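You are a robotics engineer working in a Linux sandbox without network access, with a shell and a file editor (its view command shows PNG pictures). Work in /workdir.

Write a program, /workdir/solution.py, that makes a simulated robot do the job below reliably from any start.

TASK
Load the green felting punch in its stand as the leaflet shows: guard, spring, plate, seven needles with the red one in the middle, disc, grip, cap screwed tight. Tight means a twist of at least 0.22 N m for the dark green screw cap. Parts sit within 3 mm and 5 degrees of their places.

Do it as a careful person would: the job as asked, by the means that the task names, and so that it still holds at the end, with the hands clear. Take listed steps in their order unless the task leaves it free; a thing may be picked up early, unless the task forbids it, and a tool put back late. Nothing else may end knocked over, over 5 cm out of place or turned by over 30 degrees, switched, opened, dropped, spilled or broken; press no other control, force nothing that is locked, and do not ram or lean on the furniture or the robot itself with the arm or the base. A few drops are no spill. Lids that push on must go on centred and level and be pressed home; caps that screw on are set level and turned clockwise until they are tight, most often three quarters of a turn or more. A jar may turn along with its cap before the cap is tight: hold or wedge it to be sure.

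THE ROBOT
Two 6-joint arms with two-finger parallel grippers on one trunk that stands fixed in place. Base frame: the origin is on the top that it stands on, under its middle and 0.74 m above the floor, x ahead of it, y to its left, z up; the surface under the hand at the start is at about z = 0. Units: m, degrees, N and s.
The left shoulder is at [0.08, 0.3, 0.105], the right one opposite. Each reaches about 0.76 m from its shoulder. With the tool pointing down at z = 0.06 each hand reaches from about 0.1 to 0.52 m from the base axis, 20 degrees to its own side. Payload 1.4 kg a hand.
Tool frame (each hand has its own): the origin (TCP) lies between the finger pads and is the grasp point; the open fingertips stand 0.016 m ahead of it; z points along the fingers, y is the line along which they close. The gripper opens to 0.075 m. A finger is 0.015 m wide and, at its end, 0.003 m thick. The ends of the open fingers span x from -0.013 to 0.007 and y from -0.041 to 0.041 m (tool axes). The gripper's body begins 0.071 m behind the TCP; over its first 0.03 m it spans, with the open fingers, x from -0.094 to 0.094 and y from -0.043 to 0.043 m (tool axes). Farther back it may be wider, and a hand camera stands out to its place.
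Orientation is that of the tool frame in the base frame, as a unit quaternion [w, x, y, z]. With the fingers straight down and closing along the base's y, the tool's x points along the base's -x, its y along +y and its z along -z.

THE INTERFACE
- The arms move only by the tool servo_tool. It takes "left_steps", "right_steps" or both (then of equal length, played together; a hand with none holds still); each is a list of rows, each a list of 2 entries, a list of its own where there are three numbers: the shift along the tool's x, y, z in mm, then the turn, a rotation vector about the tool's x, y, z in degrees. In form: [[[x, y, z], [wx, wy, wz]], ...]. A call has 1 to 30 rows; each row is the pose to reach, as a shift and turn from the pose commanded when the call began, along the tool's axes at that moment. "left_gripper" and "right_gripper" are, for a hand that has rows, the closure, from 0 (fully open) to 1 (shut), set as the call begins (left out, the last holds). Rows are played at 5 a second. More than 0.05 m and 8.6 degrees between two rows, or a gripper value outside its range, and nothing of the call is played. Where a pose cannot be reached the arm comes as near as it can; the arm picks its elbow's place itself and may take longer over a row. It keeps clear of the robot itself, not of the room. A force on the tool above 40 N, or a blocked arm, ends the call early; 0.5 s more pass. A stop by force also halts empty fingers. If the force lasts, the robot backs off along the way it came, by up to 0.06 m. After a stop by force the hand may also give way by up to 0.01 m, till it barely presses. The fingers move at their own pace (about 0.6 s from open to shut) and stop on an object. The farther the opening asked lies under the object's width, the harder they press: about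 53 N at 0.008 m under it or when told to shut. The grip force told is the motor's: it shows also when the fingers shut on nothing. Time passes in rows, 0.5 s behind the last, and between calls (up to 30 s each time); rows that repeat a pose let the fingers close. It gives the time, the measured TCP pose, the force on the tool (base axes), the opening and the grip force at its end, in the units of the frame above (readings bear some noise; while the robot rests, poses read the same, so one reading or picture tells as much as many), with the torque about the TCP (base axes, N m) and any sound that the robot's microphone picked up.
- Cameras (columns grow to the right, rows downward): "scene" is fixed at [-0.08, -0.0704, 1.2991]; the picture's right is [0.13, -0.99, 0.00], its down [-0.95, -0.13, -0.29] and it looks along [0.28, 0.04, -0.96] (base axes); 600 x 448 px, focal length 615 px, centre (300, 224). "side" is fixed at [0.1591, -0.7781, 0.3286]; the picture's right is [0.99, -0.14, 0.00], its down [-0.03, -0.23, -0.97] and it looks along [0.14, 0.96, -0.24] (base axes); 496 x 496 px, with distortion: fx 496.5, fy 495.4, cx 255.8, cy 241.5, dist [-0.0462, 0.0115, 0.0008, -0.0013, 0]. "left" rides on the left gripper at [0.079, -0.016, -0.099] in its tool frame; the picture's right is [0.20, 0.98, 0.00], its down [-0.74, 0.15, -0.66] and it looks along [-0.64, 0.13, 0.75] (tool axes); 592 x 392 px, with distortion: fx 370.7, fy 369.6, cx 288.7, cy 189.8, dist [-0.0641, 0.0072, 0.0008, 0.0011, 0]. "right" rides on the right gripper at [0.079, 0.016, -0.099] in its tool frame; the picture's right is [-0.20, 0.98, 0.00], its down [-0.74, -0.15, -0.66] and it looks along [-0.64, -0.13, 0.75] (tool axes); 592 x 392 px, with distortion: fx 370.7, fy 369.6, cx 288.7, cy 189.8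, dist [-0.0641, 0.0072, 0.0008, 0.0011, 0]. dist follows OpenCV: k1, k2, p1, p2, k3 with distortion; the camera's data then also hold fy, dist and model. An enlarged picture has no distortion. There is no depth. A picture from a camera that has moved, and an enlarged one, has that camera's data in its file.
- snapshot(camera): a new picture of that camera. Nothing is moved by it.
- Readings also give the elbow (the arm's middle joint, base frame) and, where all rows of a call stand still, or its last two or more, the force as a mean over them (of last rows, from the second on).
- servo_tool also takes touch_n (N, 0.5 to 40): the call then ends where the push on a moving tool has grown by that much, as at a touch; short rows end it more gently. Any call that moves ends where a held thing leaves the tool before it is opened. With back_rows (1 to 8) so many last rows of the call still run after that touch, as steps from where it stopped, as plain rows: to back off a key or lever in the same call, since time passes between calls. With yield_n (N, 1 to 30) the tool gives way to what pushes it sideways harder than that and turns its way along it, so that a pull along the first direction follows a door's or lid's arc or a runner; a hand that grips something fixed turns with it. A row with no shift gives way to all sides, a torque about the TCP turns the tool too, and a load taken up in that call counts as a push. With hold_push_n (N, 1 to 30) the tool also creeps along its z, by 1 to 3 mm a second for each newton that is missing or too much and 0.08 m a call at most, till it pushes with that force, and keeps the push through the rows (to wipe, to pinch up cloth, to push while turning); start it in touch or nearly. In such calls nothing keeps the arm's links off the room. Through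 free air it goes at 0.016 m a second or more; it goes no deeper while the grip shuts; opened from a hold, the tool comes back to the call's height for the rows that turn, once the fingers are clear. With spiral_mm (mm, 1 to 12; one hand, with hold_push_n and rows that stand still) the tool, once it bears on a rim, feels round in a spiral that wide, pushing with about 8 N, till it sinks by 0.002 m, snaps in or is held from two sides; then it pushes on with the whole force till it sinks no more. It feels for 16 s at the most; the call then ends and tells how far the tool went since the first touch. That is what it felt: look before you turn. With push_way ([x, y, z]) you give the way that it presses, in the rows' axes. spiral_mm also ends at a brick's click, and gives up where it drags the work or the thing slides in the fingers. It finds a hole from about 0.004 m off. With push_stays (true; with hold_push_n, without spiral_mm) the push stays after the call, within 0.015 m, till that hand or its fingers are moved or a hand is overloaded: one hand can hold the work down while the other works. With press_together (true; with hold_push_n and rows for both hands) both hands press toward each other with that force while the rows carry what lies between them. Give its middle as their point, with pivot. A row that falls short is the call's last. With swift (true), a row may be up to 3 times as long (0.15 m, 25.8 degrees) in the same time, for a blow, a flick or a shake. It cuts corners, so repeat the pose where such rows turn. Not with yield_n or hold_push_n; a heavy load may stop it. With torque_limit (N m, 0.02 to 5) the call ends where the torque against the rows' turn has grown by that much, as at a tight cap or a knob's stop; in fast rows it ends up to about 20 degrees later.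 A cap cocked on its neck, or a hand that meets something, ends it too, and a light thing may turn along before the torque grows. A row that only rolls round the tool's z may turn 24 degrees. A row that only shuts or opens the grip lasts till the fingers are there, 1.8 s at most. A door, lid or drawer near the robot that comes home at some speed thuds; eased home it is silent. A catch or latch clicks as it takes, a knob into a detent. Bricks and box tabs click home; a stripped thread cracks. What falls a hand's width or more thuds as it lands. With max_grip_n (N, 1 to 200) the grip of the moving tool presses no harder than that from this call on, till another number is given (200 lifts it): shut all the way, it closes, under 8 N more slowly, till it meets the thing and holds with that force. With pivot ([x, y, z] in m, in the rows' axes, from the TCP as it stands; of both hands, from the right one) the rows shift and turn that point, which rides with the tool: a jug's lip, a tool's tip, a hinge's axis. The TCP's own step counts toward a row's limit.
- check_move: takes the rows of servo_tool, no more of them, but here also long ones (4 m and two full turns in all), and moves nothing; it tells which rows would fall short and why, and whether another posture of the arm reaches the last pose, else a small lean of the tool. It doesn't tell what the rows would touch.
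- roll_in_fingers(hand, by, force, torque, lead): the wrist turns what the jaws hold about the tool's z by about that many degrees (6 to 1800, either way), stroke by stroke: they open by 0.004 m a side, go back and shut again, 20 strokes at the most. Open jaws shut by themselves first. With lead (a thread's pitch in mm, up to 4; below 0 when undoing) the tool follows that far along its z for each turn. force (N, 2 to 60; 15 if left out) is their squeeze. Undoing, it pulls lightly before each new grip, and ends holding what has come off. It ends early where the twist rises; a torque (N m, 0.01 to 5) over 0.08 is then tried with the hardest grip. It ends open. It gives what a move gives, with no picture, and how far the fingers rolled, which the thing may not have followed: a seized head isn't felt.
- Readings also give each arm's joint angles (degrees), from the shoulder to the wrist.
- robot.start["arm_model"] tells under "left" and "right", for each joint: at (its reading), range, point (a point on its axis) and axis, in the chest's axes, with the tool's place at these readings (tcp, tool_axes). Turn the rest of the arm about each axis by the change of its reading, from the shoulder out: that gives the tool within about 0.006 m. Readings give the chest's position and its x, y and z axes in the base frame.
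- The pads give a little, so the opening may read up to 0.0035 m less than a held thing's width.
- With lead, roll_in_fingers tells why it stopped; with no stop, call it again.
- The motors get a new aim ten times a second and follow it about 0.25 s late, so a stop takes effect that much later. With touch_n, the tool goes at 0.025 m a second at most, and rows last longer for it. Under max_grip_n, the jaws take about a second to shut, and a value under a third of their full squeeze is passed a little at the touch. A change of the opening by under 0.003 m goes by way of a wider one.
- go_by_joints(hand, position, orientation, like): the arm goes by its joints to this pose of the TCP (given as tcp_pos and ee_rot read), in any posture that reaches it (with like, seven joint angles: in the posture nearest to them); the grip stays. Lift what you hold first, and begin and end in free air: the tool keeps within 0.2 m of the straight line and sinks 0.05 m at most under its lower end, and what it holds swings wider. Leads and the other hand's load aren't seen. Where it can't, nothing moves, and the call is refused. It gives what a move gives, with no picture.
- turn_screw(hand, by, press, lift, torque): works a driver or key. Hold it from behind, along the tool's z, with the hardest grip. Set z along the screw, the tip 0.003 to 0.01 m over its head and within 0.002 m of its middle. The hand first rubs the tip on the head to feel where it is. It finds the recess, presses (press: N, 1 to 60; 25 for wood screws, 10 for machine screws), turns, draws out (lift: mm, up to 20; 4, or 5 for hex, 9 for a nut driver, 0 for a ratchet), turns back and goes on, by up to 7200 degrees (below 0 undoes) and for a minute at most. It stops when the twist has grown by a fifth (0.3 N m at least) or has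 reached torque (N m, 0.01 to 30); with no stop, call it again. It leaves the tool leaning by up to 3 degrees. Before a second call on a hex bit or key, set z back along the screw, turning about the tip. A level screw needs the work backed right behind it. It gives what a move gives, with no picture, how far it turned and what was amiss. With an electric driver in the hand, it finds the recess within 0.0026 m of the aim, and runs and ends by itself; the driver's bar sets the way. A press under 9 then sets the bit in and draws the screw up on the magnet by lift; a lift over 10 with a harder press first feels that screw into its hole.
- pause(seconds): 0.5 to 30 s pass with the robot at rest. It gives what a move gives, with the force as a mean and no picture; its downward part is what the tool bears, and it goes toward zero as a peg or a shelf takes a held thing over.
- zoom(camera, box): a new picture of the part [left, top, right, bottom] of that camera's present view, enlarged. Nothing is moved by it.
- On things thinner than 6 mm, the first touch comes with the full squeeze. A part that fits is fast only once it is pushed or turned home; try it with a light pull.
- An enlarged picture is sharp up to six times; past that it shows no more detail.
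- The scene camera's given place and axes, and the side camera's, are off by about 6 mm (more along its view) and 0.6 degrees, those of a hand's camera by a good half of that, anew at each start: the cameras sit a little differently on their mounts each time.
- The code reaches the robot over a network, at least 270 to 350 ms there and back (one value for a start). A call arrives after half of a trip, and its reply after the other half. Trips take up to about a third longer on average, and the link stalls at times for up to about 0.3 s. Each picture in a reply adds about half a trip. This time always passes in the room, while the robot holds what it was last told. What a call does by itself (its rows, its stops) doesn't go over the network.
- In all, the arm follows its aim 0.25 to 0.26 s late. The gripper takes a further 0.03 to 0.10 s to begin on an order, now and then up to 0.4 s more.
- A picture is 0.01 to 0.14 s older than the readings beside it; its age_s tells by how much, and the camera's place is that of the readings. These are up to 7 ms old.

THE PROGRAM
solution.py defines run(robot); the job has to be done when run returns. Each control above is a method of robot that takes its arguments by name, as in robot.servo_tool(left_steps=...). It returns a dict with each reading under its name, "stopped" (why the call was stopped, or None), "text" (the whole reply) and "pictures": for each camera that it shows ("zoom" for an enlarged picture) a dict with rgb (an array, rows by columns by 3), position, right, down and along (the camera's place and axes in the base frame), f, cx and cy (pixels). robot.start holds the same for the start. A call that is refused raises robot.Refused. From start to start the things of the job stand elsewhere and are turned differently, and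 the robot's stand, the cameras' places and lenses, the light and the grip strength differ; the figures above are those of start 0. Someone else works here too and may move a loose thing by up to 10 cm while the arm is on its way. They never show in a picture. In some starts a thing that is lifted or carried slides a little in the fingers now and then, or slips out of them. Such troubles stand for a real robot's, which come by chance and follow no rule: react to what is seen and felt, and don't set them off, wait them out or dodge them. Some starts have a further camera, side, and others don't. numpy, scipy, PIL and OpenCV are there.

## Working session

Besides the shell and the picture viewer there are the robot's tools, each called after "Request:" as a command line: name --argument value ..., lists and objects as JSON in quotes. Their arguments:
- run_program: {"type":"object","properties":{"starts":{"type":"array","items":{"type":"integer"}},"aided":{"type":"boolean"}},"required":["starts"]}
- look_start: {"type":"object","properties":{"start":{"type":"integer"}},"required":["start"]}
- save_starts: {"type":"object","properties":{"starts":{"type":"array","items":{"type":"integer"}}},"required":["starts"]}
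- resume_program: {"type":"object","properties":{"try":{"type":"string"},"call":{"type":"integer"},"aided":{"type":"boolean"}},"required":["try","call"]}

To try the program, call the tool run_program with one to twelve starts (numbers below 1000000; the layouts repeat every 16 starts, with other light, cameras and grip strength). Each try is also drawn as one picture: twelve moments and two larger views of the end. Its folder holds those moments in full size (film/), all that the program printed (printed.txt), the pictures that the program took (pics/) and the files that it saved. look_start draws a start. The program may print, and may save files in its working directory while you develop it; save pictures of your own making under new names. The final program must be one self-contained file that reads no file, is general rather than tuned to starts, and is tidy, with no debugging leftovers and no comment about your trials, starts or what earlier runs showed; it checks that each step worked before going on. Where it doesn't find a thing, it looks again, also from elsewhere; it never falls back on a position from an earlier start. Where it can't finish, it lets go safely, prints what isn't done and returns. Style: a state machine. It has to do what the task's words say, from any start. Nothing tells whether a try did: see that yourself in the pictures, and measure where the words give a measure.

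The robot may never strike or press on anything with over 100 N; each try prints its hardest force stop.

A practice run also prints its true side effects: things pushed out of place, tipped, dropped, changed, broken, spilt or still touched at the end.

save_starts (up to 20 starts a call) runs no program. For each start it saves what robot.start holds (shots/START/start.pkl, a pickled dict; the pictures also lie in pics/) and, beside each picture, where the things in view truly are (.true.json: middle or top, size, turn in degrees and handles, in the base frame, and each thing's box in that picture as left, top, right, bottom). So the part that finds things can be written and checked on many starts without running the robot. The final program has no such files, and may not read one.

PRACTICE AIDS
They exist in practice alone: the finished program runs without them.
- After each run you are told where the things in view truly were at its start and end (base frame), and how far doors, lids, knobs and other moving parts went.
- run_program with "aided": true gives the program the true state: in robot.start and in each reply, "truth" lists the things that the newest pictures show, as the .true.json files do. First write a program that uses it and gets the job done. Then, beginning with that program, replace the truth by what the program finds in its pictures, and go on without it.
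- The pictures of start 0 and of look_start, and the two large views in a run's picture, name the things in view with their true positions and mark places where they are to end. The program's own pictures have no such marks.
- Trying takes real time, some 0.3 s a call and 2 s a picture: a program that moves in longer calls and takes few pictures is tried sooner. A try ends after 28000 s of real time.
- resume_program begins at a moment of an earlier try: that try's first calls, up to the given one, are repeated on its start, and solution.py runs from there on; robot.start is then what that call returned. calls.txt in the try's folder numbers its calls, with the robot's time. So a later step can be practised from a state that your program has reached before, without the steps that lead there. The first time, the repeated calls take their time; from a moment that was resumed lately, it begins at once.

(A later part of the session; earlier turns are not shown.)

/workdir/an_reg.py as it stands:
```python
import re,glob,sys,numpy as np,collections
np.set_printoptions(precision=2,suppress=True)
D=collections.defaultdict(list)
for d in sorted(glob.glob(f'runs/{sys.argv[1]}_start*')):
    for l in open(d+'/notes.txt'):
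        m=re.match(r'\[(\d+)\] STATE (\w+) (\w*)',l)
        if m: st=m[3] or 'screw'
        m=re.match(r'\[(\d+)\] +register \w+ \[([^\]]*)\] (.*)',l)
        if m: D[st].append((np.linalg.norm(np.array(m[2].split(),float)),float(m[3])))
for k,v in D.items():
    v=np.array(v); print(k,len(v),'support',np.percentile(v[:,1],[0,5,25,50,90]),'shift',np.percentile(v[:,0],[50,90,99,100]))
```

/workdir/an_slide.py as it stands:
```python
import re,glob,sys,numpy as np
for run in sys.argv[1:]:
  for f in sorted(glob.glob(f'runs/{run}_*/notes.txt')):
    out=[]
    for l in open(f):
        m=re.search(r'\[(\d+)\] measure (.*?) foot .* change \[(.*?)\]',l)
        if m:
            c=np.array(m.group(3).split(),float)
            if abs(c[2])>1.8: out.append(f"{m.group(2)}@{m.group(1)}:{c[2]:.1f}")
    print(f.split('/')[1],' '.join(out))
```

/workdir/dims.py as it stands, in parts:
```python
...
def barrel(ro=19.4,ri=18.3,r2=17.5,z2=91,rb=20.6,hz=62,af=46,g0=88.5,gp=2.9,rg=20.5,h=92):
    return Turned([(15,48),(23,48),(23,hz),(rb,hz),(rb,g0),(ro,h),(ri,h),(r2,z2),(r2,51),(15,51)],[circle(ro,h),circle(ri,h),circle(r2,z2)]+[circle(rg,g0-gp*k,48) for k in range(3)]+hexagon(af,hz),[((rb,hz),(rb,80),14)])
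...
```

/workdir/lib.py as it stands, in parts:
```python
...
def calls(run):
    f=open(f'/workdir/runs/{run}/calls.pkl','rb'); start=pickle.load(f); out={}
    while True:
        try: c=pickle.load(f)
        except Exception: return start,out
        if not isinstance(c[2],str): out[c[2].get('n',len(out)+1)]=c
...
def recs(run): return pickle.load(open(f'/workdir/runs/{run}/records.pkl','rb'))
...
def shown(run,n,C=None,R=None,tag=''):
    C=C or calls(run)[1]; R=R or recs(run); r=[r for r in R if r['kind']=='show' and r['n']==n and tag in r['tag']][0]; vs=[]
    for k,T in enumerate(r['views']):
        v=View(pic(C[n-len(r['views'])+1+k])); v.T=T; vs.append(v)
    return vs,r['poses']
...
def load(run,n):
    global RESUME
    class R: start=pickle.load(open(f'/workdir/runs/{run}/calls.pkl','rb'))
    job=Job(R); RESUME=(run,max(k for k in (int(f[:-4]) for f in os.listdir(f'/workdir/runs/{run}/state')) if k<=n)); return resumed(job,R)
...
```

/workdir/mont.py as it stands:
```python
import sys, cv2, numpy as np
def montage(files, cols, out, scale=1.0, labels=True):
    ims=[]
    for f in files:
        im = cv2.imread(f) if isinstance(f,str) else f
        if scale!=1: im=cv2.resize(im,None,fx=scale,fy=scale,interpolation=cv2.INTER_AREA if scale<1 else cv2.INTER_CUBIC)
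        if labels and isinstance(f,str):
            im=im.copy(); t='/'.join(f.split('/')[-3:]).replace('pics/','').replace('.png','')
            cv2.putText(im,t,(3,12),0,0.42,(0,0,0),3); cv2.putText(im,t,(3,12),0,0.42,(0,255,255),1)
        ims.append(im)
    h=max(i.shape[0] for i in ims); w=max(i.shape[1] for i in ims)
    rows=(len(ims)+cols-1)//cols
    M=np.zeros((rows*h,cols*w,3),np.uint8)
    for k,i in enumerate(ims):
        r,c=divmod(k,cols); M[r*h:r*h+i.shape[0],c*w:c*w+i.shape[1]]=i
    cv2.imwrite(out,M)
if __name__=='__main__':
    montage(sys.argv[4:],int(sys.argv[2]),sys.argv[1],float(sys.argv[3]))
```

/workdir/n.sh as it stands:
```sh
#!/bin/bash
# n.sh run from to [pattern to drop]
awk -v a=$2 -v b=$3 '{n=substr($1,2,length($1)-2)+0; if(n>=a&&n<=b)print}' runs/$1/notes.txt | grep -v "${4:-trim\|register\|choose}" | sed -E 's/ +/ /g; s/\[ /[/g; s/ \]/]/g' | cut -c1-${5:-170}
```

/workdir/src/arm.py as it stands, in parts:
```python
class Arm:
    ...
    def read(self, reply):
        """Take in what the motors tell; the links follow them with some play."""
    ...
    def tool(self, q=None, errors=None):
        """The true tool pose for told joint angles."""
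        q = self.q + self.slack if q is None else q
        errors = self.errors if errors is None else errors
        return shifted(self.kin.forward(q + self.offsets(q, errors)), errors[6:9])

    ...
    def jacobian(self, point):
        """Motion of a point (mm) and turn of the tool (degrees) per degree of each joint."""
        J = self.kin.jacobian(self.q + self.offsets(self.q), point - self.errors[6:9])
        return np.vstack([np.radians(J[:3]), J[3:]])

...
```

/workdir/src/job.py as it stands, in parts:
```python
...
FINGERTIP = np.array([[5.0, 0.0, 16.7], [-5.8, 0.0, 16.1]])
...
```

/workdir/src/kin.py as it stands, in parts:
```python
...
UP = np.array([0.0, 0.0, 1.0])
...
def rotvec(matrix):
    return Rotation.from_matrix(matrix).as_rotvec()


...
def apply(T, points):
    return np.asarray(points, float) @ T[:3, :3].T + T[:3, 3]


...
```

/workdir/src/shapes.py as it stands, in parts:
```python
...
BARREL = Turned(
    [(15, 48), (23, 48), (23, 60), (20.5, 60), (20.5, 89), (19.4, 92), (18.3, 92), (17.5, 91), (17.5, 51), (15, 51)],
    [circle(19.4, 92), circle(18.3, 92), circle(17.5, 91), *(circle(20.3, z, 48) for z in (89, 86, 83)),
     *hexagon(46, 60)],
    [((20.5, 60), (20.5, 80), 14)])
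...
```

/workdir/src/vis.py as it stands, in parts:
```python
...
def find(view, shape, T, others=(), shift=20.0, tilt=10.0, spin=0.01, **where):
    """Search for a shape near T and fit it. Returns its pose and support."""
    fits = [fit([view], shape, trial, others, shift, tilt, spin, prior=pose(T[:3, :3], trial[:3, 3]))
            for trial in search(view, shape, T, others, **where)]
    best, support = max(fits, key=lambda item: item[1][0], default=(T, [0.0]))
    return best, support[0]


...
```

```bash
cd /workdir && ./n.sh 024_start52 510 524 xx 220 | tail -8; python3 - <<'EOF'
from lib import *
start,C=calls('024_start52')
for n in range(520,534):
    c=C[n]
    print(n,c[0],np.array(c[2].get('right_joint angles',[])),c[2].get('right_tcp_pos'),c[2].get('right_wrist_force'),np.round(c[1]['right_steps'][-1],1).tolist() if c[0]=='servo_tool' else '')
for r in recs('024_start52'):
    if 524<r['n']<533 and r['kind']=='pulse': print(r['n'],r['amp'],r['d'])
EOF
cat src/kin.py | sed -n 85,156p
```

```text
[514] register left [0.1 0.41 0.42] 0.87
[515] register right [0.1 0.19 -0.33] 0.58
[515] paint [0.52 0.5] []
[515] placed needle 6 [0. 0. 23.] 0.0 0.0 TRUE [-1. -2.] t2 z[0.023, 0.102]
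[515] STATE choose disc t 710.2
[515] STATE pick disc t 710.2
[515] grasp plan disc 1.22 right (80, 20, 0)
[524] seen disc [0.77 3.43 2.25] 0.21 0.88
520 check_move [] None None 
521 servo_tool [ 34.1 -29.8   0.  137.5  65.8  77.4 -48.9] [0.1736, -0.2184, 0.0717] [-0.9, 2.2, 2.9] [[53.8, -5.5, 127.4], [-18.0, 10.0, -32.1]]
522 go_by_joints [ 34.1 -29.9   0.  137.5  65.7  77.3 -49.2] [0.1737, -0.2183, 0.0717] [0.0, -0.5, -0.3] 
523 check_move [] None None 
524 zoom [] None None 
525 servo_tool [ 35.  -27.9   0.  144.8  55.3  78.2 -49.4] [0.1791, -0.2148, 0.0357] [3.5, -0.7, 4.6] [[5.4, 0.7, 41.1], [-0.7, -0.5, 0.3]]
526 servo_tool [ 35.  -26.7   0.  144.8  55.2  78.8 -48.8] [0.1794, -0.2167, 0.0333] [1.3, -3.7, -0.1] [[0.4, -2.7, -3.4], [1.0, 1.0, 3.8]]
527 servo_tool [ 34.6 -27.8   0.  144.9  55.2  78.2 -49.2] [0.18, -0.2155, 0.0351] [0.8, -1.4, -1.3] [[-6.0, -1.9, -3.0], [0.4, -2.4, -3.9]]
528 servo_tool [ 35.3 -28.    0.  145.1  54.7  78.9 -48.9] [0.1805, -0.215, 0.0347] [2.5, -4.5, -0.3] [[3.4, 1.3, 1.7], [0.3, 1.7, 2.1]]
529 servo_tool [ 35.  -27.9   0.  145.1  54.9  78.9 -49.2] [0.1807, -0.216, 0.0343] [2.9, -1.8, 0.9] [[2.0, 5.5, 0.2], [-2.0, -0.1, -2.0]]
530 servo_tool [ 34.9 -27.8   0.  145.   54.9  78.8 -49.1] [0.1809, -0.2161, 0.0344] [2.0, -0.6, 0.9] [[1.2, -1.1, 0.0], [0.4, 0.2, 1.0]]
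531 servo_tool [ 35.  -27.9   0.  145.1  53.9  80.5 -47.5] [0.1859, -0.2176, 0.0349] [4.5, -5.1, 0.3] [[-0.9, -3.8, -0.3], [2.3, 0.0, 6.3]]
532 servo_tool [ 35.5 -27.9   0.  145.1  52.8  82.4 -46.1] [0.1908, -0.2183, 0.0352] [7.1, -6.6, 0.0] [[-0.3, -1.0, -0.5], [2.0, 0.3, 6.6]]
533 go_by_joints [ 35.5 -28.    0.  145.1  52.5  82.7 -46.2] [0.1922, -0.2183, 0.0351] [-2.1, 0.0, -0.2] 
526 [ 0.    2.45  0.    0.    0.   15.17] [-0.06  1.27 -0.09 -0.15  0.65  0.69]
527 [ 0.   -4.58  2.02  2.6  -4.84  3.12] [-0.31 -1.23  0.21 -0.13 -0.55 -0.4 ]
528 [ 2.85 -1.88  2.47  0.    0.   11.73] [ 0.84 -0.09  0.14 -0.37  0.76  0.41]
529 [-2.33  0.    0.    4.37 -5.26  3.34] [-0.35  0.08  0.05  0.04 -0.02 -0.2 ]
530 [ 0.    0.    0.    3.79 -4.13  5.74] [-0.22  0.05 -0.05  0.04 -0.14 -0.13]
531 [ 0.    0.    0.    0.    0.   24.34] [ 0.12 -0.09 -0.02 -0.91  1.75  1.55]
    JOINTS = [0, 1, 3, 4, 5, 6]
    STRAIGHT = np.array([0.0, 0.0, 90.0, 0.0, 90.0, 0.0])
    STRETCHED = 32.0

    def __init__(self, model, chest):
        self.range = np.array(model["range"])[self.JOINTS]
        self.range[2, 0] = self.STRETCHED
        self.zero = np.array(model["at"])[self.JOINTS]
        self.points = (np.array(model["point"])[self.JOINTS] + chest) * 1000
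        self.axes = unit(np.array(model["axis"])[self.JOINTS])
        axes = Rotation.from_matrix(np.array(model["tool_axes"]).T).as_matrix()
        self.tool = pose(axes, (np.array(model["tcp"]) + chest) * 1000)
        links = self.links(self.STRAIGHT)
        self.points = np.array([apply(T, p) for T, p in zip(links, self.points)])
        self.axes = np.round([T[:3, :3] @ a for T, a in zip(links, self.axes)])
        self.tool = links[-1] @ self.tool
        self.tool[:3, :3] = np.round(self.tool[:3, :3])
        self.zero = self.STRAIGHT
        self.base = self.points[0, :2].copy()
        self.points[:, 1] = self.tool[1, 3] = self.base[1]
        self.points[2, 0] = self.points[1, 0]
        self.points[5, 2] = self.points[4, 2] = self.points[3, 2]

    def links(self, q):
        T, out = np.eye(4), []
        turns = rot(self.axes * np.radians(np.asarray(q) - self.zero)[:, None])
        for R, p in zip(turns, self.points):
            T = T @ pose(R, p - R @ p)
            out.append(T)
        return out

    def forward(self, q):
        return self.links(q)[-1] @ self.tool

    def jacobian(self, q, point=None):
        """Motion of a point (mm) and turn of the tool (radians) per radian of each joint."""
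        links = self.links(q)
        point = (links[-1] @ self.tool)[:3, 3] if point is None else point
        axes = np.array([T[:3, :3] @ a for T, a in zip(links, self.axes)])
        points = np.array([apply(T, p) for T, p in zip(links, self.points)])
        return np.vstack([np.cross(axes, point - points).T, axes.T])

    def inverse(self, T):
        """Joint angles for a tool pose; beyond the arm's length they lie outside the range."""
        shoulder, elbow, wrist, palm = self.points[1:5]
        whole = T @ inv(self.tool)
        centre = apply(whole, palm)
        swing = np.arctan2(centre[1] - self.base[1], centre[0] - self.base[0])
        R = rot(UP * -swing) @ whole[:3, :3]
        pitch = np.arctan2(-R[2, 0], R[0, 0])
        yaw = np.arcsin(np.clip(R[1, 0], -1, 1))
        roll = np.arctan2(-R[1, 2], R[1, 1])
        last = palm[0] - wrist[0]
        out = np.linalg.norm(centre[:2] - self.base) - (shoulder[0] - self.base[0]) - last * np.cos(pitch)
        rise = centre[2] - shoulder[2] + last * np.sin(pitch)
        upper, fore = np.linalg.norm(elbow - shoulder), np.linalg.norm(wrist - elbow)
        cosine = np.clip((out**2 + rise**2 - upper**2 - fore**2) / (2 * upper * fore), -1, 1)
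        bend = np.arccos(cosine)
        lean = np.arctan2(out, rise) - np.arctan2(fore * np.sin(bend), upper + fore * cosine)
        fold = bend - np.arctan2(wrist[0] - elbow[0], wrist[2] - elbow[2])
        angles = np.degrees([swing, lean, fold, pitch - lean - fold, yaw, roll])
        return self.zero + angles * self.axes.sum(axis=1)

    def margin(self, q):
        """Degrees left to the nearest joint stop."""
        return float(np.minimum(q - self.range[:, 0], self.range[:, 1] - q).min())


@functools.cache
def hand_axes(heading, lean):
    """Tool axes with level jaws: the fingers lean from straight down toward a compass heading."""
    return rot(UP * np.radians(heading)) @ rot([0, np.pi - np.radians(lean), 0])
```

```bash
cd /workdir && python3 - <<'EOF'
from lib import *
start,C=calls('024_start52')
job=load('024_start52',533); arm=job.arm
print(arm.kin.range.T, arm.errors, arm.lag, arm.kick)
arm.read(C[525][2]); now=arm.tool(); print(arm.q, now)
print(arm.jacobian(apply(now,FINGERTIP[0])))
print(C[523][2]['text'][:400]); print(C[523][1])
EOF
grep -n "^\[52[5-7]\]" runs/024_start52/notes.txt
```

```text
[[-148.  -88.   32.  -88.    2. -118.]
 [ 173.  118.  175.   88.  178.  118.]] [ -1.23  -0.4   -0.05  -6.67  -1.76   3.63 -23.23  -1.64  -1.64  -0.08] [[0.38 1.09 0.93 0.62 0.6  0.69]
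 [0.21 0.67 0.85 0.7  0.58 0.45]] [[0.71 1.56 1.34 1.1  0.7  0.58]
 [0.45 0.69 1.3  1.25 0.7  0.97]]
[ 34.99 -27.84 144.79  55.38  78.12 -49.47] [[  -0.14   -0.99    0.07  175.99]
 [  -0.93    0.15    0.33 -198.12]
 [  -0.34   -0.02   -0.94   37.28]
 [   0.      0.      0.      1.  ]]
[[-1.82 -1.21 -4.59 -3.78  1.84 -0.84]
 [ 2.44 -0.81 -3.07 -2.52 -2.68  0.13]
 [ 0.   -2.69 -4.87 -0.57 -0.15 -0.02]
 [ 0.   -0.56 -0.56 -0.56 -0.8   0.07]
 [ 0.    0.83  0.83  0.83 -0.54  0.33]
 [ 1.    0.    0.    0.   -0.25 -0.94]]
every row is in reach
{'right_steps': [[[-6.472400487420771, -5.778865467941273, -2.2141977777527444], [0.5301979178672788, -1.6195060881166112, -0.6903394344244067]], [[14.553177963001275, -1.6907534200578311, 57.39528212794012], [-0.7869894631087371, -0.5069235600468327, -0.28939226974560756]], [[-4.650840941052337, -0.7879450129960048, -10.436079314928762], [0.09776437555806407, -1.2542650153176647, -0.5587174771276399]], [[13.597033515068574, -9.037654805757853, 59.36675992478186], [-0.9529292359291491, -0.630499641628201, -0.24835217186982972]], [[8.296526405781918, -6.699876825553957, 58.64513739255189], [0.7928047242957059, 0.01840774331053411, 0.030593166821196713]], [[14.100802020145977, 5.0742923698070115, 58.04462306487116], [-0.08514279488959466, 1.1357799945206806, 0.3039399540906819]], [[19.226085549084388, 9.165858783486016, 56.987822744434695], [-1.0088870755870731, -0.014620774487368766, -0.21162435178528358]], [[17.74938038983572, -0.4777534115923743, 51.010798986417626], [-0.6950323986818769, -0.8196273996442384, -0.3260937728828556]], [[12.593843502666601, -12.97635129006386, 51.689034454698486], [0.277510015507492, -1.8007616913607385, -0.6308220178221898]]]}
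408:[525]    trim [-4.96 -0.08 -1.48  0.21  1.23 -0.92] [0.   0.74 0.   0.   0.   4.73]
409:[526]    trim [-5.01  2.09  1.7   1.29  0.53 -0.35] [ 0.   -1.33  0.38  0.52 -1.25  0.75]
410:[527]    trim [-5.86  0.68 -0.78  0.39  1.35 -0.47] [ 0.58 -0.44  0.51  0.    0.    3.53]
```

```bash
cd /workdir && grep "grasp plan plate" runs/024_start{58,70,61}/notes.txt | cut -d: -f2 | tr '\n' ';'; echo; ./n.sh 024_start58 118 165 'trim\|register\|choose\|found' 150; python3 mont.py v/m.png 1 0.9 runs/024_start62/dbg/0093_measure_guard.jpg runs/024_start64/dbg/0519_measure_grip.jpg
```

```text
[178] grasp plan plate 1.82 left (10, 20, 0);[183] grasp plan plate 2.05 left (-90, 20, 0);[188] grasp plan plate 2.51 left (40, 20, 0);[193] grasp plan plate 3.13 left (-120, 20, 0);[198] grasp plan plate 4.82 left (10, 20, 0);[203] grasp plan plate 5.05 left (-90, 20, 0);[208] grasp plan plate 5.13 left (40, 30, 0);[213] grasp plan plate 5.21 left (-110, 30, 0);[233] grasp plan plate 5.49 left (40, 20, 0);[238] grasp plan plate 5.52 right (80, 30, 0);[143] grasp plan plate 1.47 left (-70, 20, 0);[148] grasp plan plate 1.53 left (-160, 20, 0);[151] grasp plan plate 2.47 left (-40, 20, 0);[156] grasp plan plate 2.53 left (170, 20, 0);[159] grasp plan plate 3.47 left (-70, 30, 0);[164] grasp plan plate 3.51 left (-80, 10, 0);[169] grasp plan plate 3.53 left (-160, 30, 0);[172] grasp plan plate 3.84 left (-10, 20, 0);[192] grasp plan plate 1.17 left (-110, 20, 0);[144] grasp plan plate 0.6 left (-90, 20, 0);
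[119] at grasp [-0.53 0.11 -0.25] [0.04 0.03 -0.17]
[120] gripped 31.4
[121] STATE carry spring t 188.7
[121] place room 15.0
[126] SOUND heard: thud
[126] STOP ['heard: thud', 'stopped in row 9 (left hand): the held thing left the tool; the commanded pose is now the measured one']
[127] TROUBLE carry the left arm was stopped: stopped in row 9 (left hand): the held thing left the tool; the commanded pose is now the measured one
[127] STATE recover spring t 196.8
[128] STATE survey spring t 198.1
[142] standing [315.49 5.13 -2.6] 3.47 0.78
[142] STATE calibrate spring t 210.8
[142] STATE pick spring t 210.8
[142] grasp plan spring 0.71 right (80, 20, 0)
[148] seen spring [-4.66 5.98 3.96] 0.78 0.63
[151] at grasp [-0.22 -0.15 -1.21] [0.11 0.22 1.84]
[152] gripped 32.1
[153] STATE carry spring t 241.2
[153] place room 15.0
```

View /workdir/v/m.png

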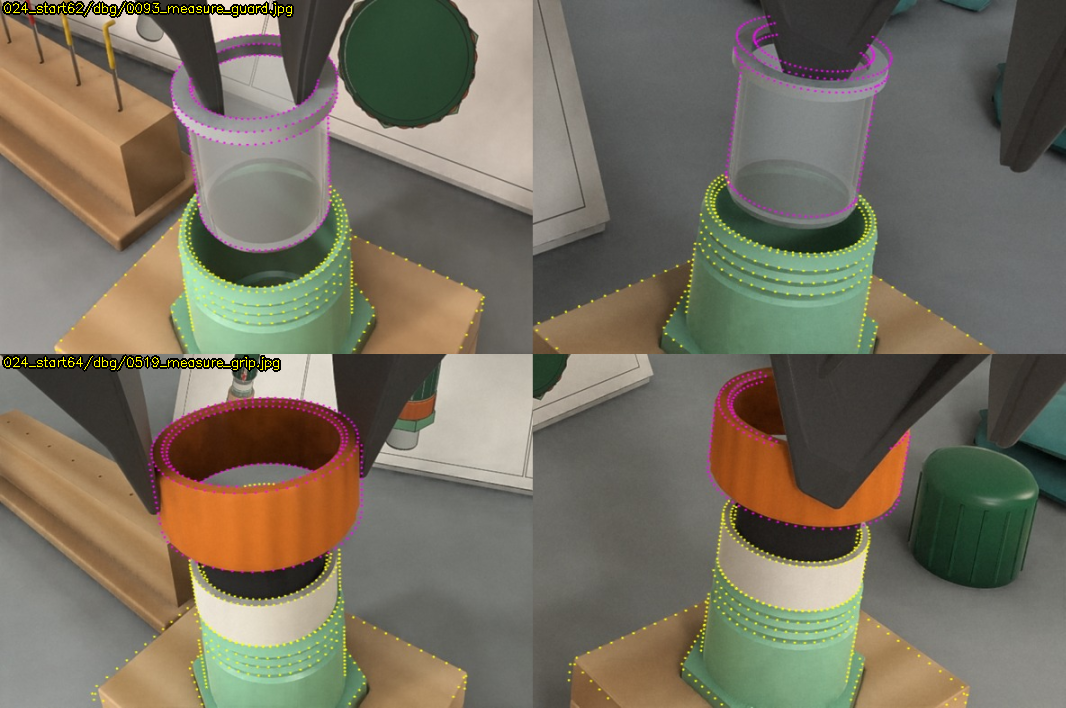

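```bash
cd /workdir && python3 - <<'EOF'
from lib import *
import re
run='024_start71'; start,C=calls(run); R=recs(run); job=load(run,30); barrel=job.places['barrel']
for n in (50,54,58):
    (v,),_=shown(run,n,C,R)
    t=time.time()
    T,s=find(v,BARREL,barrel,spin=10,span=60,tilts=(-6,0,6),spins=(-7,0,7),depths=range(-24,25,8)); print(n,s,apply(T,UP*78)-apply(barrel,UP*78),np.degrees(rotvec(T[:3,:3]@barrel[:3,:3].T)),time.time()-t)
    for k in range(2):
        T,s=find(v,BARREL,T,spin=10,span=6,tilts=(-3,0,3),spins=(-4,0,4),depths=range(-12,13,4)); print('  ',s,apply(T,UP*78)-apply(barrel,UP*78),np.degrees(rotvec(T[:3,:3]@barrel[:3,:3].T)),time.time()-t)
E=[]
for f in glob.glob('runs/0[12]*_start*/notes.txt'):
    ls=[l for l in open(f) if ' calibrate left' in l or ' calibrate right' in l]
    for side in ('left','right'):
        l=next((l for l in ls if side in l),None)
        if l:
            m=re.findall(r'\[([^\]]*)\]',l); E.append((f.split('start')[1][:-10],side,round(np.linalg.norm(np.array(m[2].split(),float))),round(np.linalg.norm(np.array(m[3].split(),float)),1),float(l.split()[-1])))
E=sorted(set(E),key=lambda e:-e[2]); print(len(E),E[:14]); print(sorted(E,key=lambda e:e[-1])[:8])
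print([l for l in open('runs/024_start71/notes.txt') if 'errors' in l])
EOF
```

```text
50 0.3993808925151825 [  9.23 -48.87  -3.79] [ -6.53   5.54 -10.22] 1.1153054237365723
   0.5190714597702026 [ 11.89 -46.51  -7.36] [-4.57  5.05 -2.35] 1.4907259941101074
   0.5178800821304321 [ 11.89 -46.51  -7.35] [-4.54  5.05 -2.29] 1.8579599857330322
54 0.4874764680862427 [  4.72 -47.32   6.39] [-9.79  6.33 -6.36] 1.1162223815917969
   0.7107348442077637 [  9.81 -43.19  -1.84] [-4.37  5.4  -2.19] 1.501415491104126
   0.7138447165489197 [  9.8  -43.19  -1.83] [-4.38  5.4  -2.17] 1.8763997554779053
58 0.659249484539032 [ 15.95 -44.97 -12.58] [-3.89  7.15 -1.63] 1.1577296257019043
   0.7072222232818604 [ 15.74 -44.87 -11.35] [-3.97  4.55 -2.04] 1.540816307067871
   0.7121485471725464 [ 15.75 -44.87 -11.33] [-3.98  4.48 -2.08] 1.9243452548980713
176 [('71', 'right', 50, np.float64(13.2), 0.4), ('39', 'right', 37, np.float64(9.8), 0.49), ('39', 'right', 37, np.float64(13.0), 0.5), ('39', 'right', 36, np.float64(10.4), 0.51), ('39', 'right', 36, np.float64(7.5), 0.57), ('7', 'right', 35, np.float64(7.4), 0.65), ('59', 'left', 32, np.float64(4.1), 0.76), ('52', 'right', 28, np.float64(9.3), 0.6), ('52', 'right', 27, np.float64(8.5), 0.59), ('43', 'left', 27, np.float64(3.9), 0.78), ('43', 'left', 27, np.float64(3.9), 0.74), ('37', 'left', 25, np.float64(3.3), 0.65), ('37', 'left', 25, np.float64(3.3), 0.64), ('37', 'left', 25, np.float64(3.4), 0.63)]
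[('71', 'right', 50, np.float64(13.2), 0.4), ('39', 'right', 37, np.float64(9.8), 0.49), ('39', 'right', 37, np.float64(13.0), 0.5), ('39', 'right', 36, np.float64(10.4), 0.51), ('39', 'right', 36, np.float64(7.5), 0.57), ('37', 'right', 18, np.float64(4.6), 0.57), ('35', 'right', 9, np.float64(6.0), 0.57), ('37', 'right', 18, np.float64(4.7), 0.58)]
['[43] errors left [  0.43   0.64  -1.4   -1.69   2.04  -1.32 -20.31   8.56  -3.19  -0.03] [0.41 1.11 0.82 0.23 0.16 0.15]\n', '[66] errors right [  0.03   0.72  -2.72  -4.66   0.48  -2.38 -37.83  12.4   -6.61  -0.13] [0.66 0.12 0.41 0.2  1.23 0.23]\n', '[100] errors right [ -0.44   0.75  -1.61  -5.85   0.35  -2.8  -39.54  13.46  -1.73  -0.15] [0.67 0.88 0.51 0.2  0.89 0.15]\n']
```

```bash
cd /workdir && grep -h "after lift" runs/024*/notes.txt | sed -E 's/.*after lift \[[^]]*\] //' | awk '{print $1}' | sort -n | tr '\n' ' '; echo; python3 an_slide.py 024; python3 an_reg.py 024; grep -c "STATE retake\|STATE set_down\|STATE search\|STATE hold_rack" runs/024*/notes.txt | tr '\n' ' '; for s in 60 61 62 63 64 66 67 70 71 52 58; do grep " turned" runs/024_start$s/notes.txt | tail -2 | sed -E 's/ +/ /g' | cut -c1-90 | tr '\n' ' '; echo; done
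```

```text
0.04 0.05 0.11 0.14 0.16 0.17 0.18 0.19 0.19 0.22 0.24 0.24 0.25 0.26 0.28 0.3 0.3 0.32 0.35 0.35 0.39 0.39 0.4 0.4 0.4 0.41 0.41 0.42 0.43 0.43 0.43 0.45 0.45 0.47 0.48 0.48 0.49 0.49 0.5 0.51 0.51 0.52 0.53 0.53 0.55 0.56 0.57 0.58 0.59 0.61 0.62 0.62 0.62 0.63 0.66 0.66 0.7 0.72 0.74 0.75 0.75 0.76 0.81 0.84 0.84 0.84 0.85 0.87 0.89 0.92 0.92 0.92 0.96 1.06 1.1 1.1 1.11 1.17 1.19 1.25 1.27 1.31 1.43 1.61 
024_start52 spring@154:2.9 needle 1@292:-2.0
024_start58 spring@168:3.3 cap@713:-2.4
024_start60 needle 6@477:-2.2 cap@608:2.2
024_start61 
024_start62 cap@594:-4.2
024_start63 
024_start64 spring@128:2.0
024_start65 
024_start66 
024_start67 red needle@202:3.3
024_start70 
024_start71 spring@169:-4.3
guard 124 support [0.67 0.72 0.78 0.81 0.87] shift [0.42 1.6  5.64 6.55]
spring 112 support [0.64 0.67 0.72 0.75 0.83] shift [0.43 1.   3.57 4.06]
plate 120 support [0.54 0.62 0.74 0.78 0.84] shift [0.55 1.27 3.26 4.7 ]
red 122 support [0.6  0.64 0.69 0.75 0.86] shift [0.46 1.29 2.69 4.82]
needle 721 support [0.5  0.59 0.67 0.75 0.85] shift [0.39 1.07 2.21 4.13]
disc 126 support [0.28 0.48 0.59 0.66 0.77] shift [0.28 1.75 3.31 3.33]
grip 170 support [0.42 0.5  0.58 0.65 0.73] shift [0.73 2.39 3.38 3.69]
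cap 165 support [0.38 0.5  0.62 0.66 0.76] shift [0.68 1.85 3.48 3.77]
screw 270 support [0.42 0.46 0.54 0.6  0.7 ] shift [0.87 2.33 4.85 6.11]
runs/024_start52/notes.txt:0 runs/024_start58/notes.txt:1 runs/024_start60/notes.txt:0 runs/024_start61/notes.txt:0 runs/024_start62/notes.txt:0 runs/024_start63/notes.txt:0 runs/024_start64/notes.txt:0 runs/024_start65/notes.txt:0 runs/024_start66/notes.txt:0 runs/024_start67/notes.txt:0 runs/024_start70/notes.txt:0 runs/024_start71/notes.txt:0 [786] turned 1080.0 -2.09 F [3.7 4.6 4.7] M [ 0.05 -0.12 0.37] 47.2 [787] turned 1085.0 -3.36 F [3. 4. 4.1] M [-0.05 0.05 0.58] 47.2 
[710] turned 1095.0 -2.0 F [-1.8 6.3 0.2] M [ 0.01 -0.01 0.34] 47.0 [711] turned 1100.0 -2.99 F [-3.9 6.8 0.6] M [-0.02 0. 0.57] 47.0 
[766] turned 1090.0 -2.54 F [2.4 3.7 0.9] M [0.09 0. 0.41] 47.1 [767] turned 1095.0 -3.64 F [4.7 4.5 2.4] M [ 0.12 -0.01 0.6 ] 46.9 
[759] turned 1090.0 -2.6 F [4.7 3.8 1.9] M [0.12 0.11 0.46] 47.0 [760] turned 1095.0 -4.06 F [4.2 5. 2.1] M [0.1 0.05 0.71] 47.0 
[735] turned 1095.0 -1.82 F [6. 4. 3.1] M [-0.05 0.06 0.3 ] 48.2 [736] turned 1100.0 -3.26 F [4. 4.4 2.9] M [-0.03 -0.01 0.54] 48.2 
[709] turned 1085.0 -1.84 F [4. 4.8 3.5] M [ 0.09 -0.1 0.28] 47.1 [710] turned 1090.0 -2.7 F [4.5 4.6 2.8] M [0.05 0.05 0.54] 47.1 
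[740] turned 1125.0 -2.01 F [-0.1 -0.1 3.5] M [0.02 0.15 0.39] 47.3 [741] turned 1130.0 -3.56 F [4.7 3.7 3.3] M [0.04 0.15 0.59] 47.0 
[768] turned 1105.0 359.32 F [2.6 5.1 2.3] M [-0.09 0.09 0.22] 47.9 [769] turned 1110.0 357.04 F [2.7 5. 3. ] M [-0.07 0.14 0.48] 47.9 
[807] turned 1100.0 -2.41 F [-3.4 -5.6 0. ] M [0.18 0.1 0.37] 47.3 [814] turned 1105.0 357.77 F [6. 1.9 4. ] M [0.05 0.12 0.48] 48.1 
[805] turned 1090.0 -1.87 F [-1.4 -4.3 -0.1] M [0.16 0.03 0.45] 47.6 [806] turned 1095.0 -3.43 F [-2.1 -5.8 -0.2] M [0.22 0.04 0.72] 47.6 
[865] turned 1095.0 -2.44 F [-1. -5.4 -2.5] M [0.09 0.07 0.39] 47.4 [866] turned 1100.0 -3.62 F [-0.5 -5. -2.9] M [0.08 0.02 0.65] 47.4 
```

```bash
cd /workdir && cat src/scene.py; sed -n 1,55p src/shapes.py
```

```text
TABLE = np.mgrid[-80:531:10, -420:441:10, 0:1].reshape(3, -1).T


class Plan:
    """What a view shows of a level over the table, as if from straight above: rows along x, a pixel a mm."""

    def __init__(self, view, height, cast):
        level = TABLE + UP * height
        seen = level[view.shows(view.project(level))]
        self.corner, far = seen.min(0), seen.max(0)
        grid = np.moveaxis(np.mgrid[:far[0] - self.corner[0] + 1, :far[1] - self.corner[1] + 1, :1][..., 0], 0, -1)
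        self.rgb = view.sample(view.project(grid + self.corner))
        self.tone = tones(self.rgb) - cast

    def peaks(self, scores, count):
        """The highest local maxima of a map, as (score, point)."""
        cells = np.argwhere(scores == cv2.dilate(scores, np.ones((21, 21))))
        cells = cells[np.argsort(-scores[tuple(cells.T)])[:count]]
        return [(scores[x, y], self.corner + [x, y, 0]) for x, y in cells]

    def ring(self, centre, inner, outer):
        """The tones between two radii round a point."""
        points = join([circle(radius, 0, 60) for radius in np.linspace(inner, outer, 4)])[0] + centre - self.corner
        cells = np.clip(np.round(points[:, :2]).astype(int), 0, np.array(self.tone.shape[:2]) - 1)
        return self.tone[tuple(cells.T)]

    def match(self, image, pattern, reach, yaws):
        """The upright pose at which pattern(x, y) lies best on a map, and how well."""
        grid, found = np.mgrid[-reach:reach + 1, -reach:reach + 1], []
        for yaw in yaws:
            kernel = pattern(*np.tensordot(upright([0, 0, 0], -yaw)[:2, :2], grid, 1)).astype(np.float32)
            scores = cv2.filter2D(image, -1, kernel / kernel[kernel > 0].sum(), borderType=cv2.BORDER_CONSTANT)
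            found += [(score, upright(point * [1, 1, 0], yaw)) for score, point in self.peaks(scores, 1)]
        return max(found, key=lambda item: item[0])[::-1]


def tones(rgb):
    """Lightness, redness and blueness, on a logarithmic scale."""
    return np.log(rgb + 12) @ np.array([[1, 3, 0], [1, -3, -3], [1, 0, 3]], np.float32) / 3


def colour_cast(views):
    """The tint that a camera gives to the grey table."""
    pixels = [view.project(TABLE) for view in views]
    table = np.vstack([tones(view.sample(at))[view.shows(at)] for view, at in zip(views, pixels)])
    return np.median(table, 0) * np.float32([0, 1, 1])


@dataclass(frozen=True)
class Top:
    """How a round part looks from above."""

    height: float
    radii: tuple    # of the edges of its top
    rim: tuple      # the radii between which it is judged
    looks: tuple    # lightness against the table, redness, blueness and speckle of the rim, lightness of the middle
    leeway: tuple

    def candidates(self, view, cast):
        """The places that the part may have in a view, as (score, point)."""
        plan = Plan(view, self.height, cast)
        points, tangents = join([circle(radius, 0) for radius in self.radii])
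        kernel = np.zeros((61, 61, 2), np.float32)
        np.add.at(kernel, tuple(np.round(points[:, :2] + 30).astype(int).T), doubled(tangents[:, :2] * [-1, 1]))
        field = edge_field(plan.rgb, 0.7)
        roundness = sum(cv2.filter2D(field[..., k], -1, kernel[..., k]) for k in range(2)) / len(points)
        for score, centre in plan.peaks(roundness, 12):
            rim, table = plan.ring(centre, *self.rim), np.median(plan.ring(centre, 28, 40)[:, 0])
            speckle = np.abs(rim[3:, 0] - rim[:-3, 0]).mean()
            looks = np.r_[np.median(rim, 0) - [table, 0, 0], speckle, np.median(plan.ring(centre, 3, 9)[:, 0]) - table]
            record("top", score=score, centre=centre, looks=looks)  #dev
            yield score - 0.13 * np.linalg.norm((looks - self.looks) / self.leeway), centre * [1, 1, 0]


TOPS = {
    "barrel": Top(92, (19.8, 17.5), (18.2, 19.2), (0.15, -0.22, -0.18, 0.1, -0.7), (0.25, 0.05, 0.05, 0.06, 0.4)),
    "guard": Top(35, (17, 13.2), (14.3, 15.9), (0.25, -0.01, 0, 0.02, -0.1), (0.08, 0.04, 0.04, 0.025, 0.18)),
    "spring": Top(16, (16.5, 14.9), (14.5, 16.9), (-0.2, 0.01, 0.01, 0.13, -0.25), (0.12, 0.04, 0.04, 0.04, 0.12)),
    "plate": Top(25, (19.6, 17), (13, 18.5), (0.32, 0.04, -0.04, 0.05, 0.44), (0.12, 0.04, 0.04, 0.03, 0.12)),
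    "disc": Top(10, (16.4,), (9, 13), (-0.87, 0.03, 0, 0.02, -0.85), (0.17, 0.05, 0.05, 0.025, 0.17)),
    "grip": Top(20, (24.8, 21.3), (22.4, 23.8), (-0.06, 0.54, -0.64, 0.05, -0.4), (0.25, 0.12, 0.18, 0.08, 0.3)),
    "cap": Top(38, (24.5,), (14, 22), (-0.5, -0.57, -0.3, 0.07, -0.48), (0.25, 0.15, 0.07, 0.06, 0.3))}


def find_round(name, views, allowed):
    """The likeliest allowed place of a round part in the views of one camera, or None."""
    cast = colour_cast(views)
    found = [item for view in views for item in TOPS[name].candidates(view, cast) if allowed(item[1])]
    score, point = max(found, key=lambda item: item[0], default=(0, None))
    note("found", name, score, point, "next", max([s for s, p in found if np.linalg.norm(p - point) > 25], default=0))  #dev
    return upright(point) if score > 0.3 else None


def find_rack(view):
    """The rough pose of the rack: a long strip of wood with bare table round it."""
    plan = Plan(view, 25, colour_cast([view]))
    wood = np.clip((plan.tone[..., 1] - plan.tone[..., 2]) / 0.2 - 1, 0, 1)
    T, score = plan.match(wood, lambda x, y: 1.5 * oblong(x, y, (25, 110)) - 0.5 * oblong(x, y, (45, 135)),
                          145, range(-90, 90, 3))
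    note("found rack", score)  #dev
    return T if score > 0.55 else None


def find_leaflet(view):
    """The pose of the leaflet's lower edge, with x pointing toward its back."""
    plan = Plan(view, 0, colour_cast([view]))
    white = plan.tone[..., 0] - np.abs(plan.tone[..., 1] - plan.tone[..., 2])
    step = np.clip(white - np.roll(white, 7, axis=0), 0, 0.25) / 0.25
    step[:250] = 0
    T, score = plan.match(step, lambda x, y: 1.0 * oblong(x - 3, y, (2, 210)), 215, np.arange(-45, 45, 0.75))
    note("found leaflet", score)  #dev
    return T if score > 0.35 else None


def bare_spots(view):
    """The points of the table round which a view shows nothing coloured."""
    plan = Plan(view, 0, colour_cast([view]))
    coloured = cv2.dilate(np.abs(cv2.blur(plan.tone[..., 1], (9, 9))), np.ones((91, 91))) > 0.1
    return np.argwhere(~coloured[::20, ::20]) * 20 + plan.corner[:2]


def standing(view, T, height):
    """The pose on the table of a thing seen at T, going by the line of sight to a height on it."""
    return upright(view.on_level(view.project(apply(T, UP * height)), height) * [1, 1, 0], bearing(T[:2, 0]))


def find_standing(view, shapes, T, spins):
    """The exact pose of shapes that stand together on the table near T, or None."""
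    group = Group([(shape, np.eye(4)) for shape in shapes])
    T, support = find(view, group, T, shift=30, tilt=0.01, spin=90, span=10, depths=(-24, 0, 24), spins=spins)
    note("standing", T[:3, 3], bearing(T[:2, 0]), support); show("standing", [view], [(group, T)])  #dev
    return standing(view, T, 50) if support > 0.4 else None


def hexagon(across_flats, height):
    corners = circle(across_flats / np.sqrt(3), height, 6)[0]
    return [line(corners[i - 1], corners[i], 10) for i in range(6)]


def coil(turns):
    heights = np.interp(turns, [0, 1, 5, 6], [0.6, 1.8, 22.2, 23.4])
    return np.c_[15.7 * np.cos(2 * np.pi * turns), 15.7 * np.sin(2 * np.pi * turns), heights]


HOLES = np.vstack([[0, 0, 20.0], circle(9.0, 20.0, 6)[0]])
TURNS = np.linspace(0, 6, 200)

BARREL = Turned(
    [(15, 48), (23, 48), (23, 60), (20.5, 60), (20.5, 89), (19.4, 92), (18.3, 92), (17.5, 91), (17.5, 51), (15, 51)],
    [circle(19.4, 92), circle(18.3, 92), circle(17.5, 91), *(circle(20.3, z, 48) for z in (89, 86, 83)),
     *hexagon(46, 60)],
    [((20.5, 60), (20.5, 80), 14)])
GUARD = Turned(
    [(13.2, 0), (14, 0), (15, 1.4), (15, 32), (17, 32), (17, 35), (13.2, 35)],
    [circle(17, 35), circle(13.2, 35), circle(17, 32), circle(13.2, 32), circle(15, 1.4)],
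    [((15, 2), (15, 32), 22)])
SPRING = Wire(coil(TURNS), unit(coil(TURNS + 0.001) - coil(TURNS - 0.001)), 0.55)
PLATE = Turned(
    [(0, 0), (15.6, 0), (17.1, 1.5), (17.1, 12), (19.6, 12), (19.6, 25), (17.5, 25), (16.8, 24), (16.8, 20), (0, 20)],
    [circle(19.6, 25), circle(17.5, 25), circle(19.6, 12), circle(17.1, 1.5), *(circle(2.6, 20, 16, h) for h in HOLES)],
    [((19.6, 12), (19.6, 25), 10), ((17.1, 2), (17.1, 12), 8)])
DISC = Turned(
    [(0, 0), (15.4, 0), (16.4, 1), (16.4, 13), (15.4, 14), (0, 14)],
    [circle(15.4, 14), circle(16.4, 13), circle(16.4, 1)],
    [((16.4, 1), (16.4, 13), 10)])
GRIP = Turned(
    [(20.9, 1), (21.9, 0), (24.4, 0), (25.2, 1), (25.2, 19), (24.4, 20), (21.9, 20), (20.9, 19)],
    [circle(24.4, 20), circle(21.9, 20), circle(20.9, 19), circle(25.2, 1), circle(20.9, 1)],
    [((25.2, 1), (25.2, 19), 12)])
RIBS = [line(*apply(upright([0, 0, 0], turn + aside), [(radius, 0, 3), (radius, 0, 35.5)]), 5)
        for turn in np.arange(16) * 22.5 for radius, aside in ((24.5, -2.25), (25.2, 0), (24.5, 2.25))]
CAP = Domed(24.5, 43.7, 6.7, [circle(24.3, 0, 120), *RIBS], [((24.5, 2), (24.5, 36), 12)])
PLAIN_CAP = Domed(24.5, 43.7, 6.7, [circle(24.3, 0, 120)], [((24.5, 2), (24.5, 36), 12)])
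STAND = Box((35.4, 43.8), 48, 56, bore=20)
STAND_FOOT = Box((39.6, 61.8), 0, 8)
RACK = Box((14.1, 108.1), 6, 46)
RACK_FOOT = Box((24.2, 111.9), 0, 6)
SLOTS = np.array([(0.0, y, 8.0) for y in range(-90, 91, 30)])
EMPTY_SLOT = Turned([(0, 30), (1, 30), (1, 37), (0, 37)], [circle(1.05, 38, 24)], [((1, 30), (1, 37), 1)])
HEAD = circle(0.8, 78, 8)[0]
PAINT = 59.0


def needle_radius(height):
    return np.interp(height, [36.6, 44.7, PAINT - 0.1, PAINT], [0.55, 0.9, 0.9, 1.02])
```

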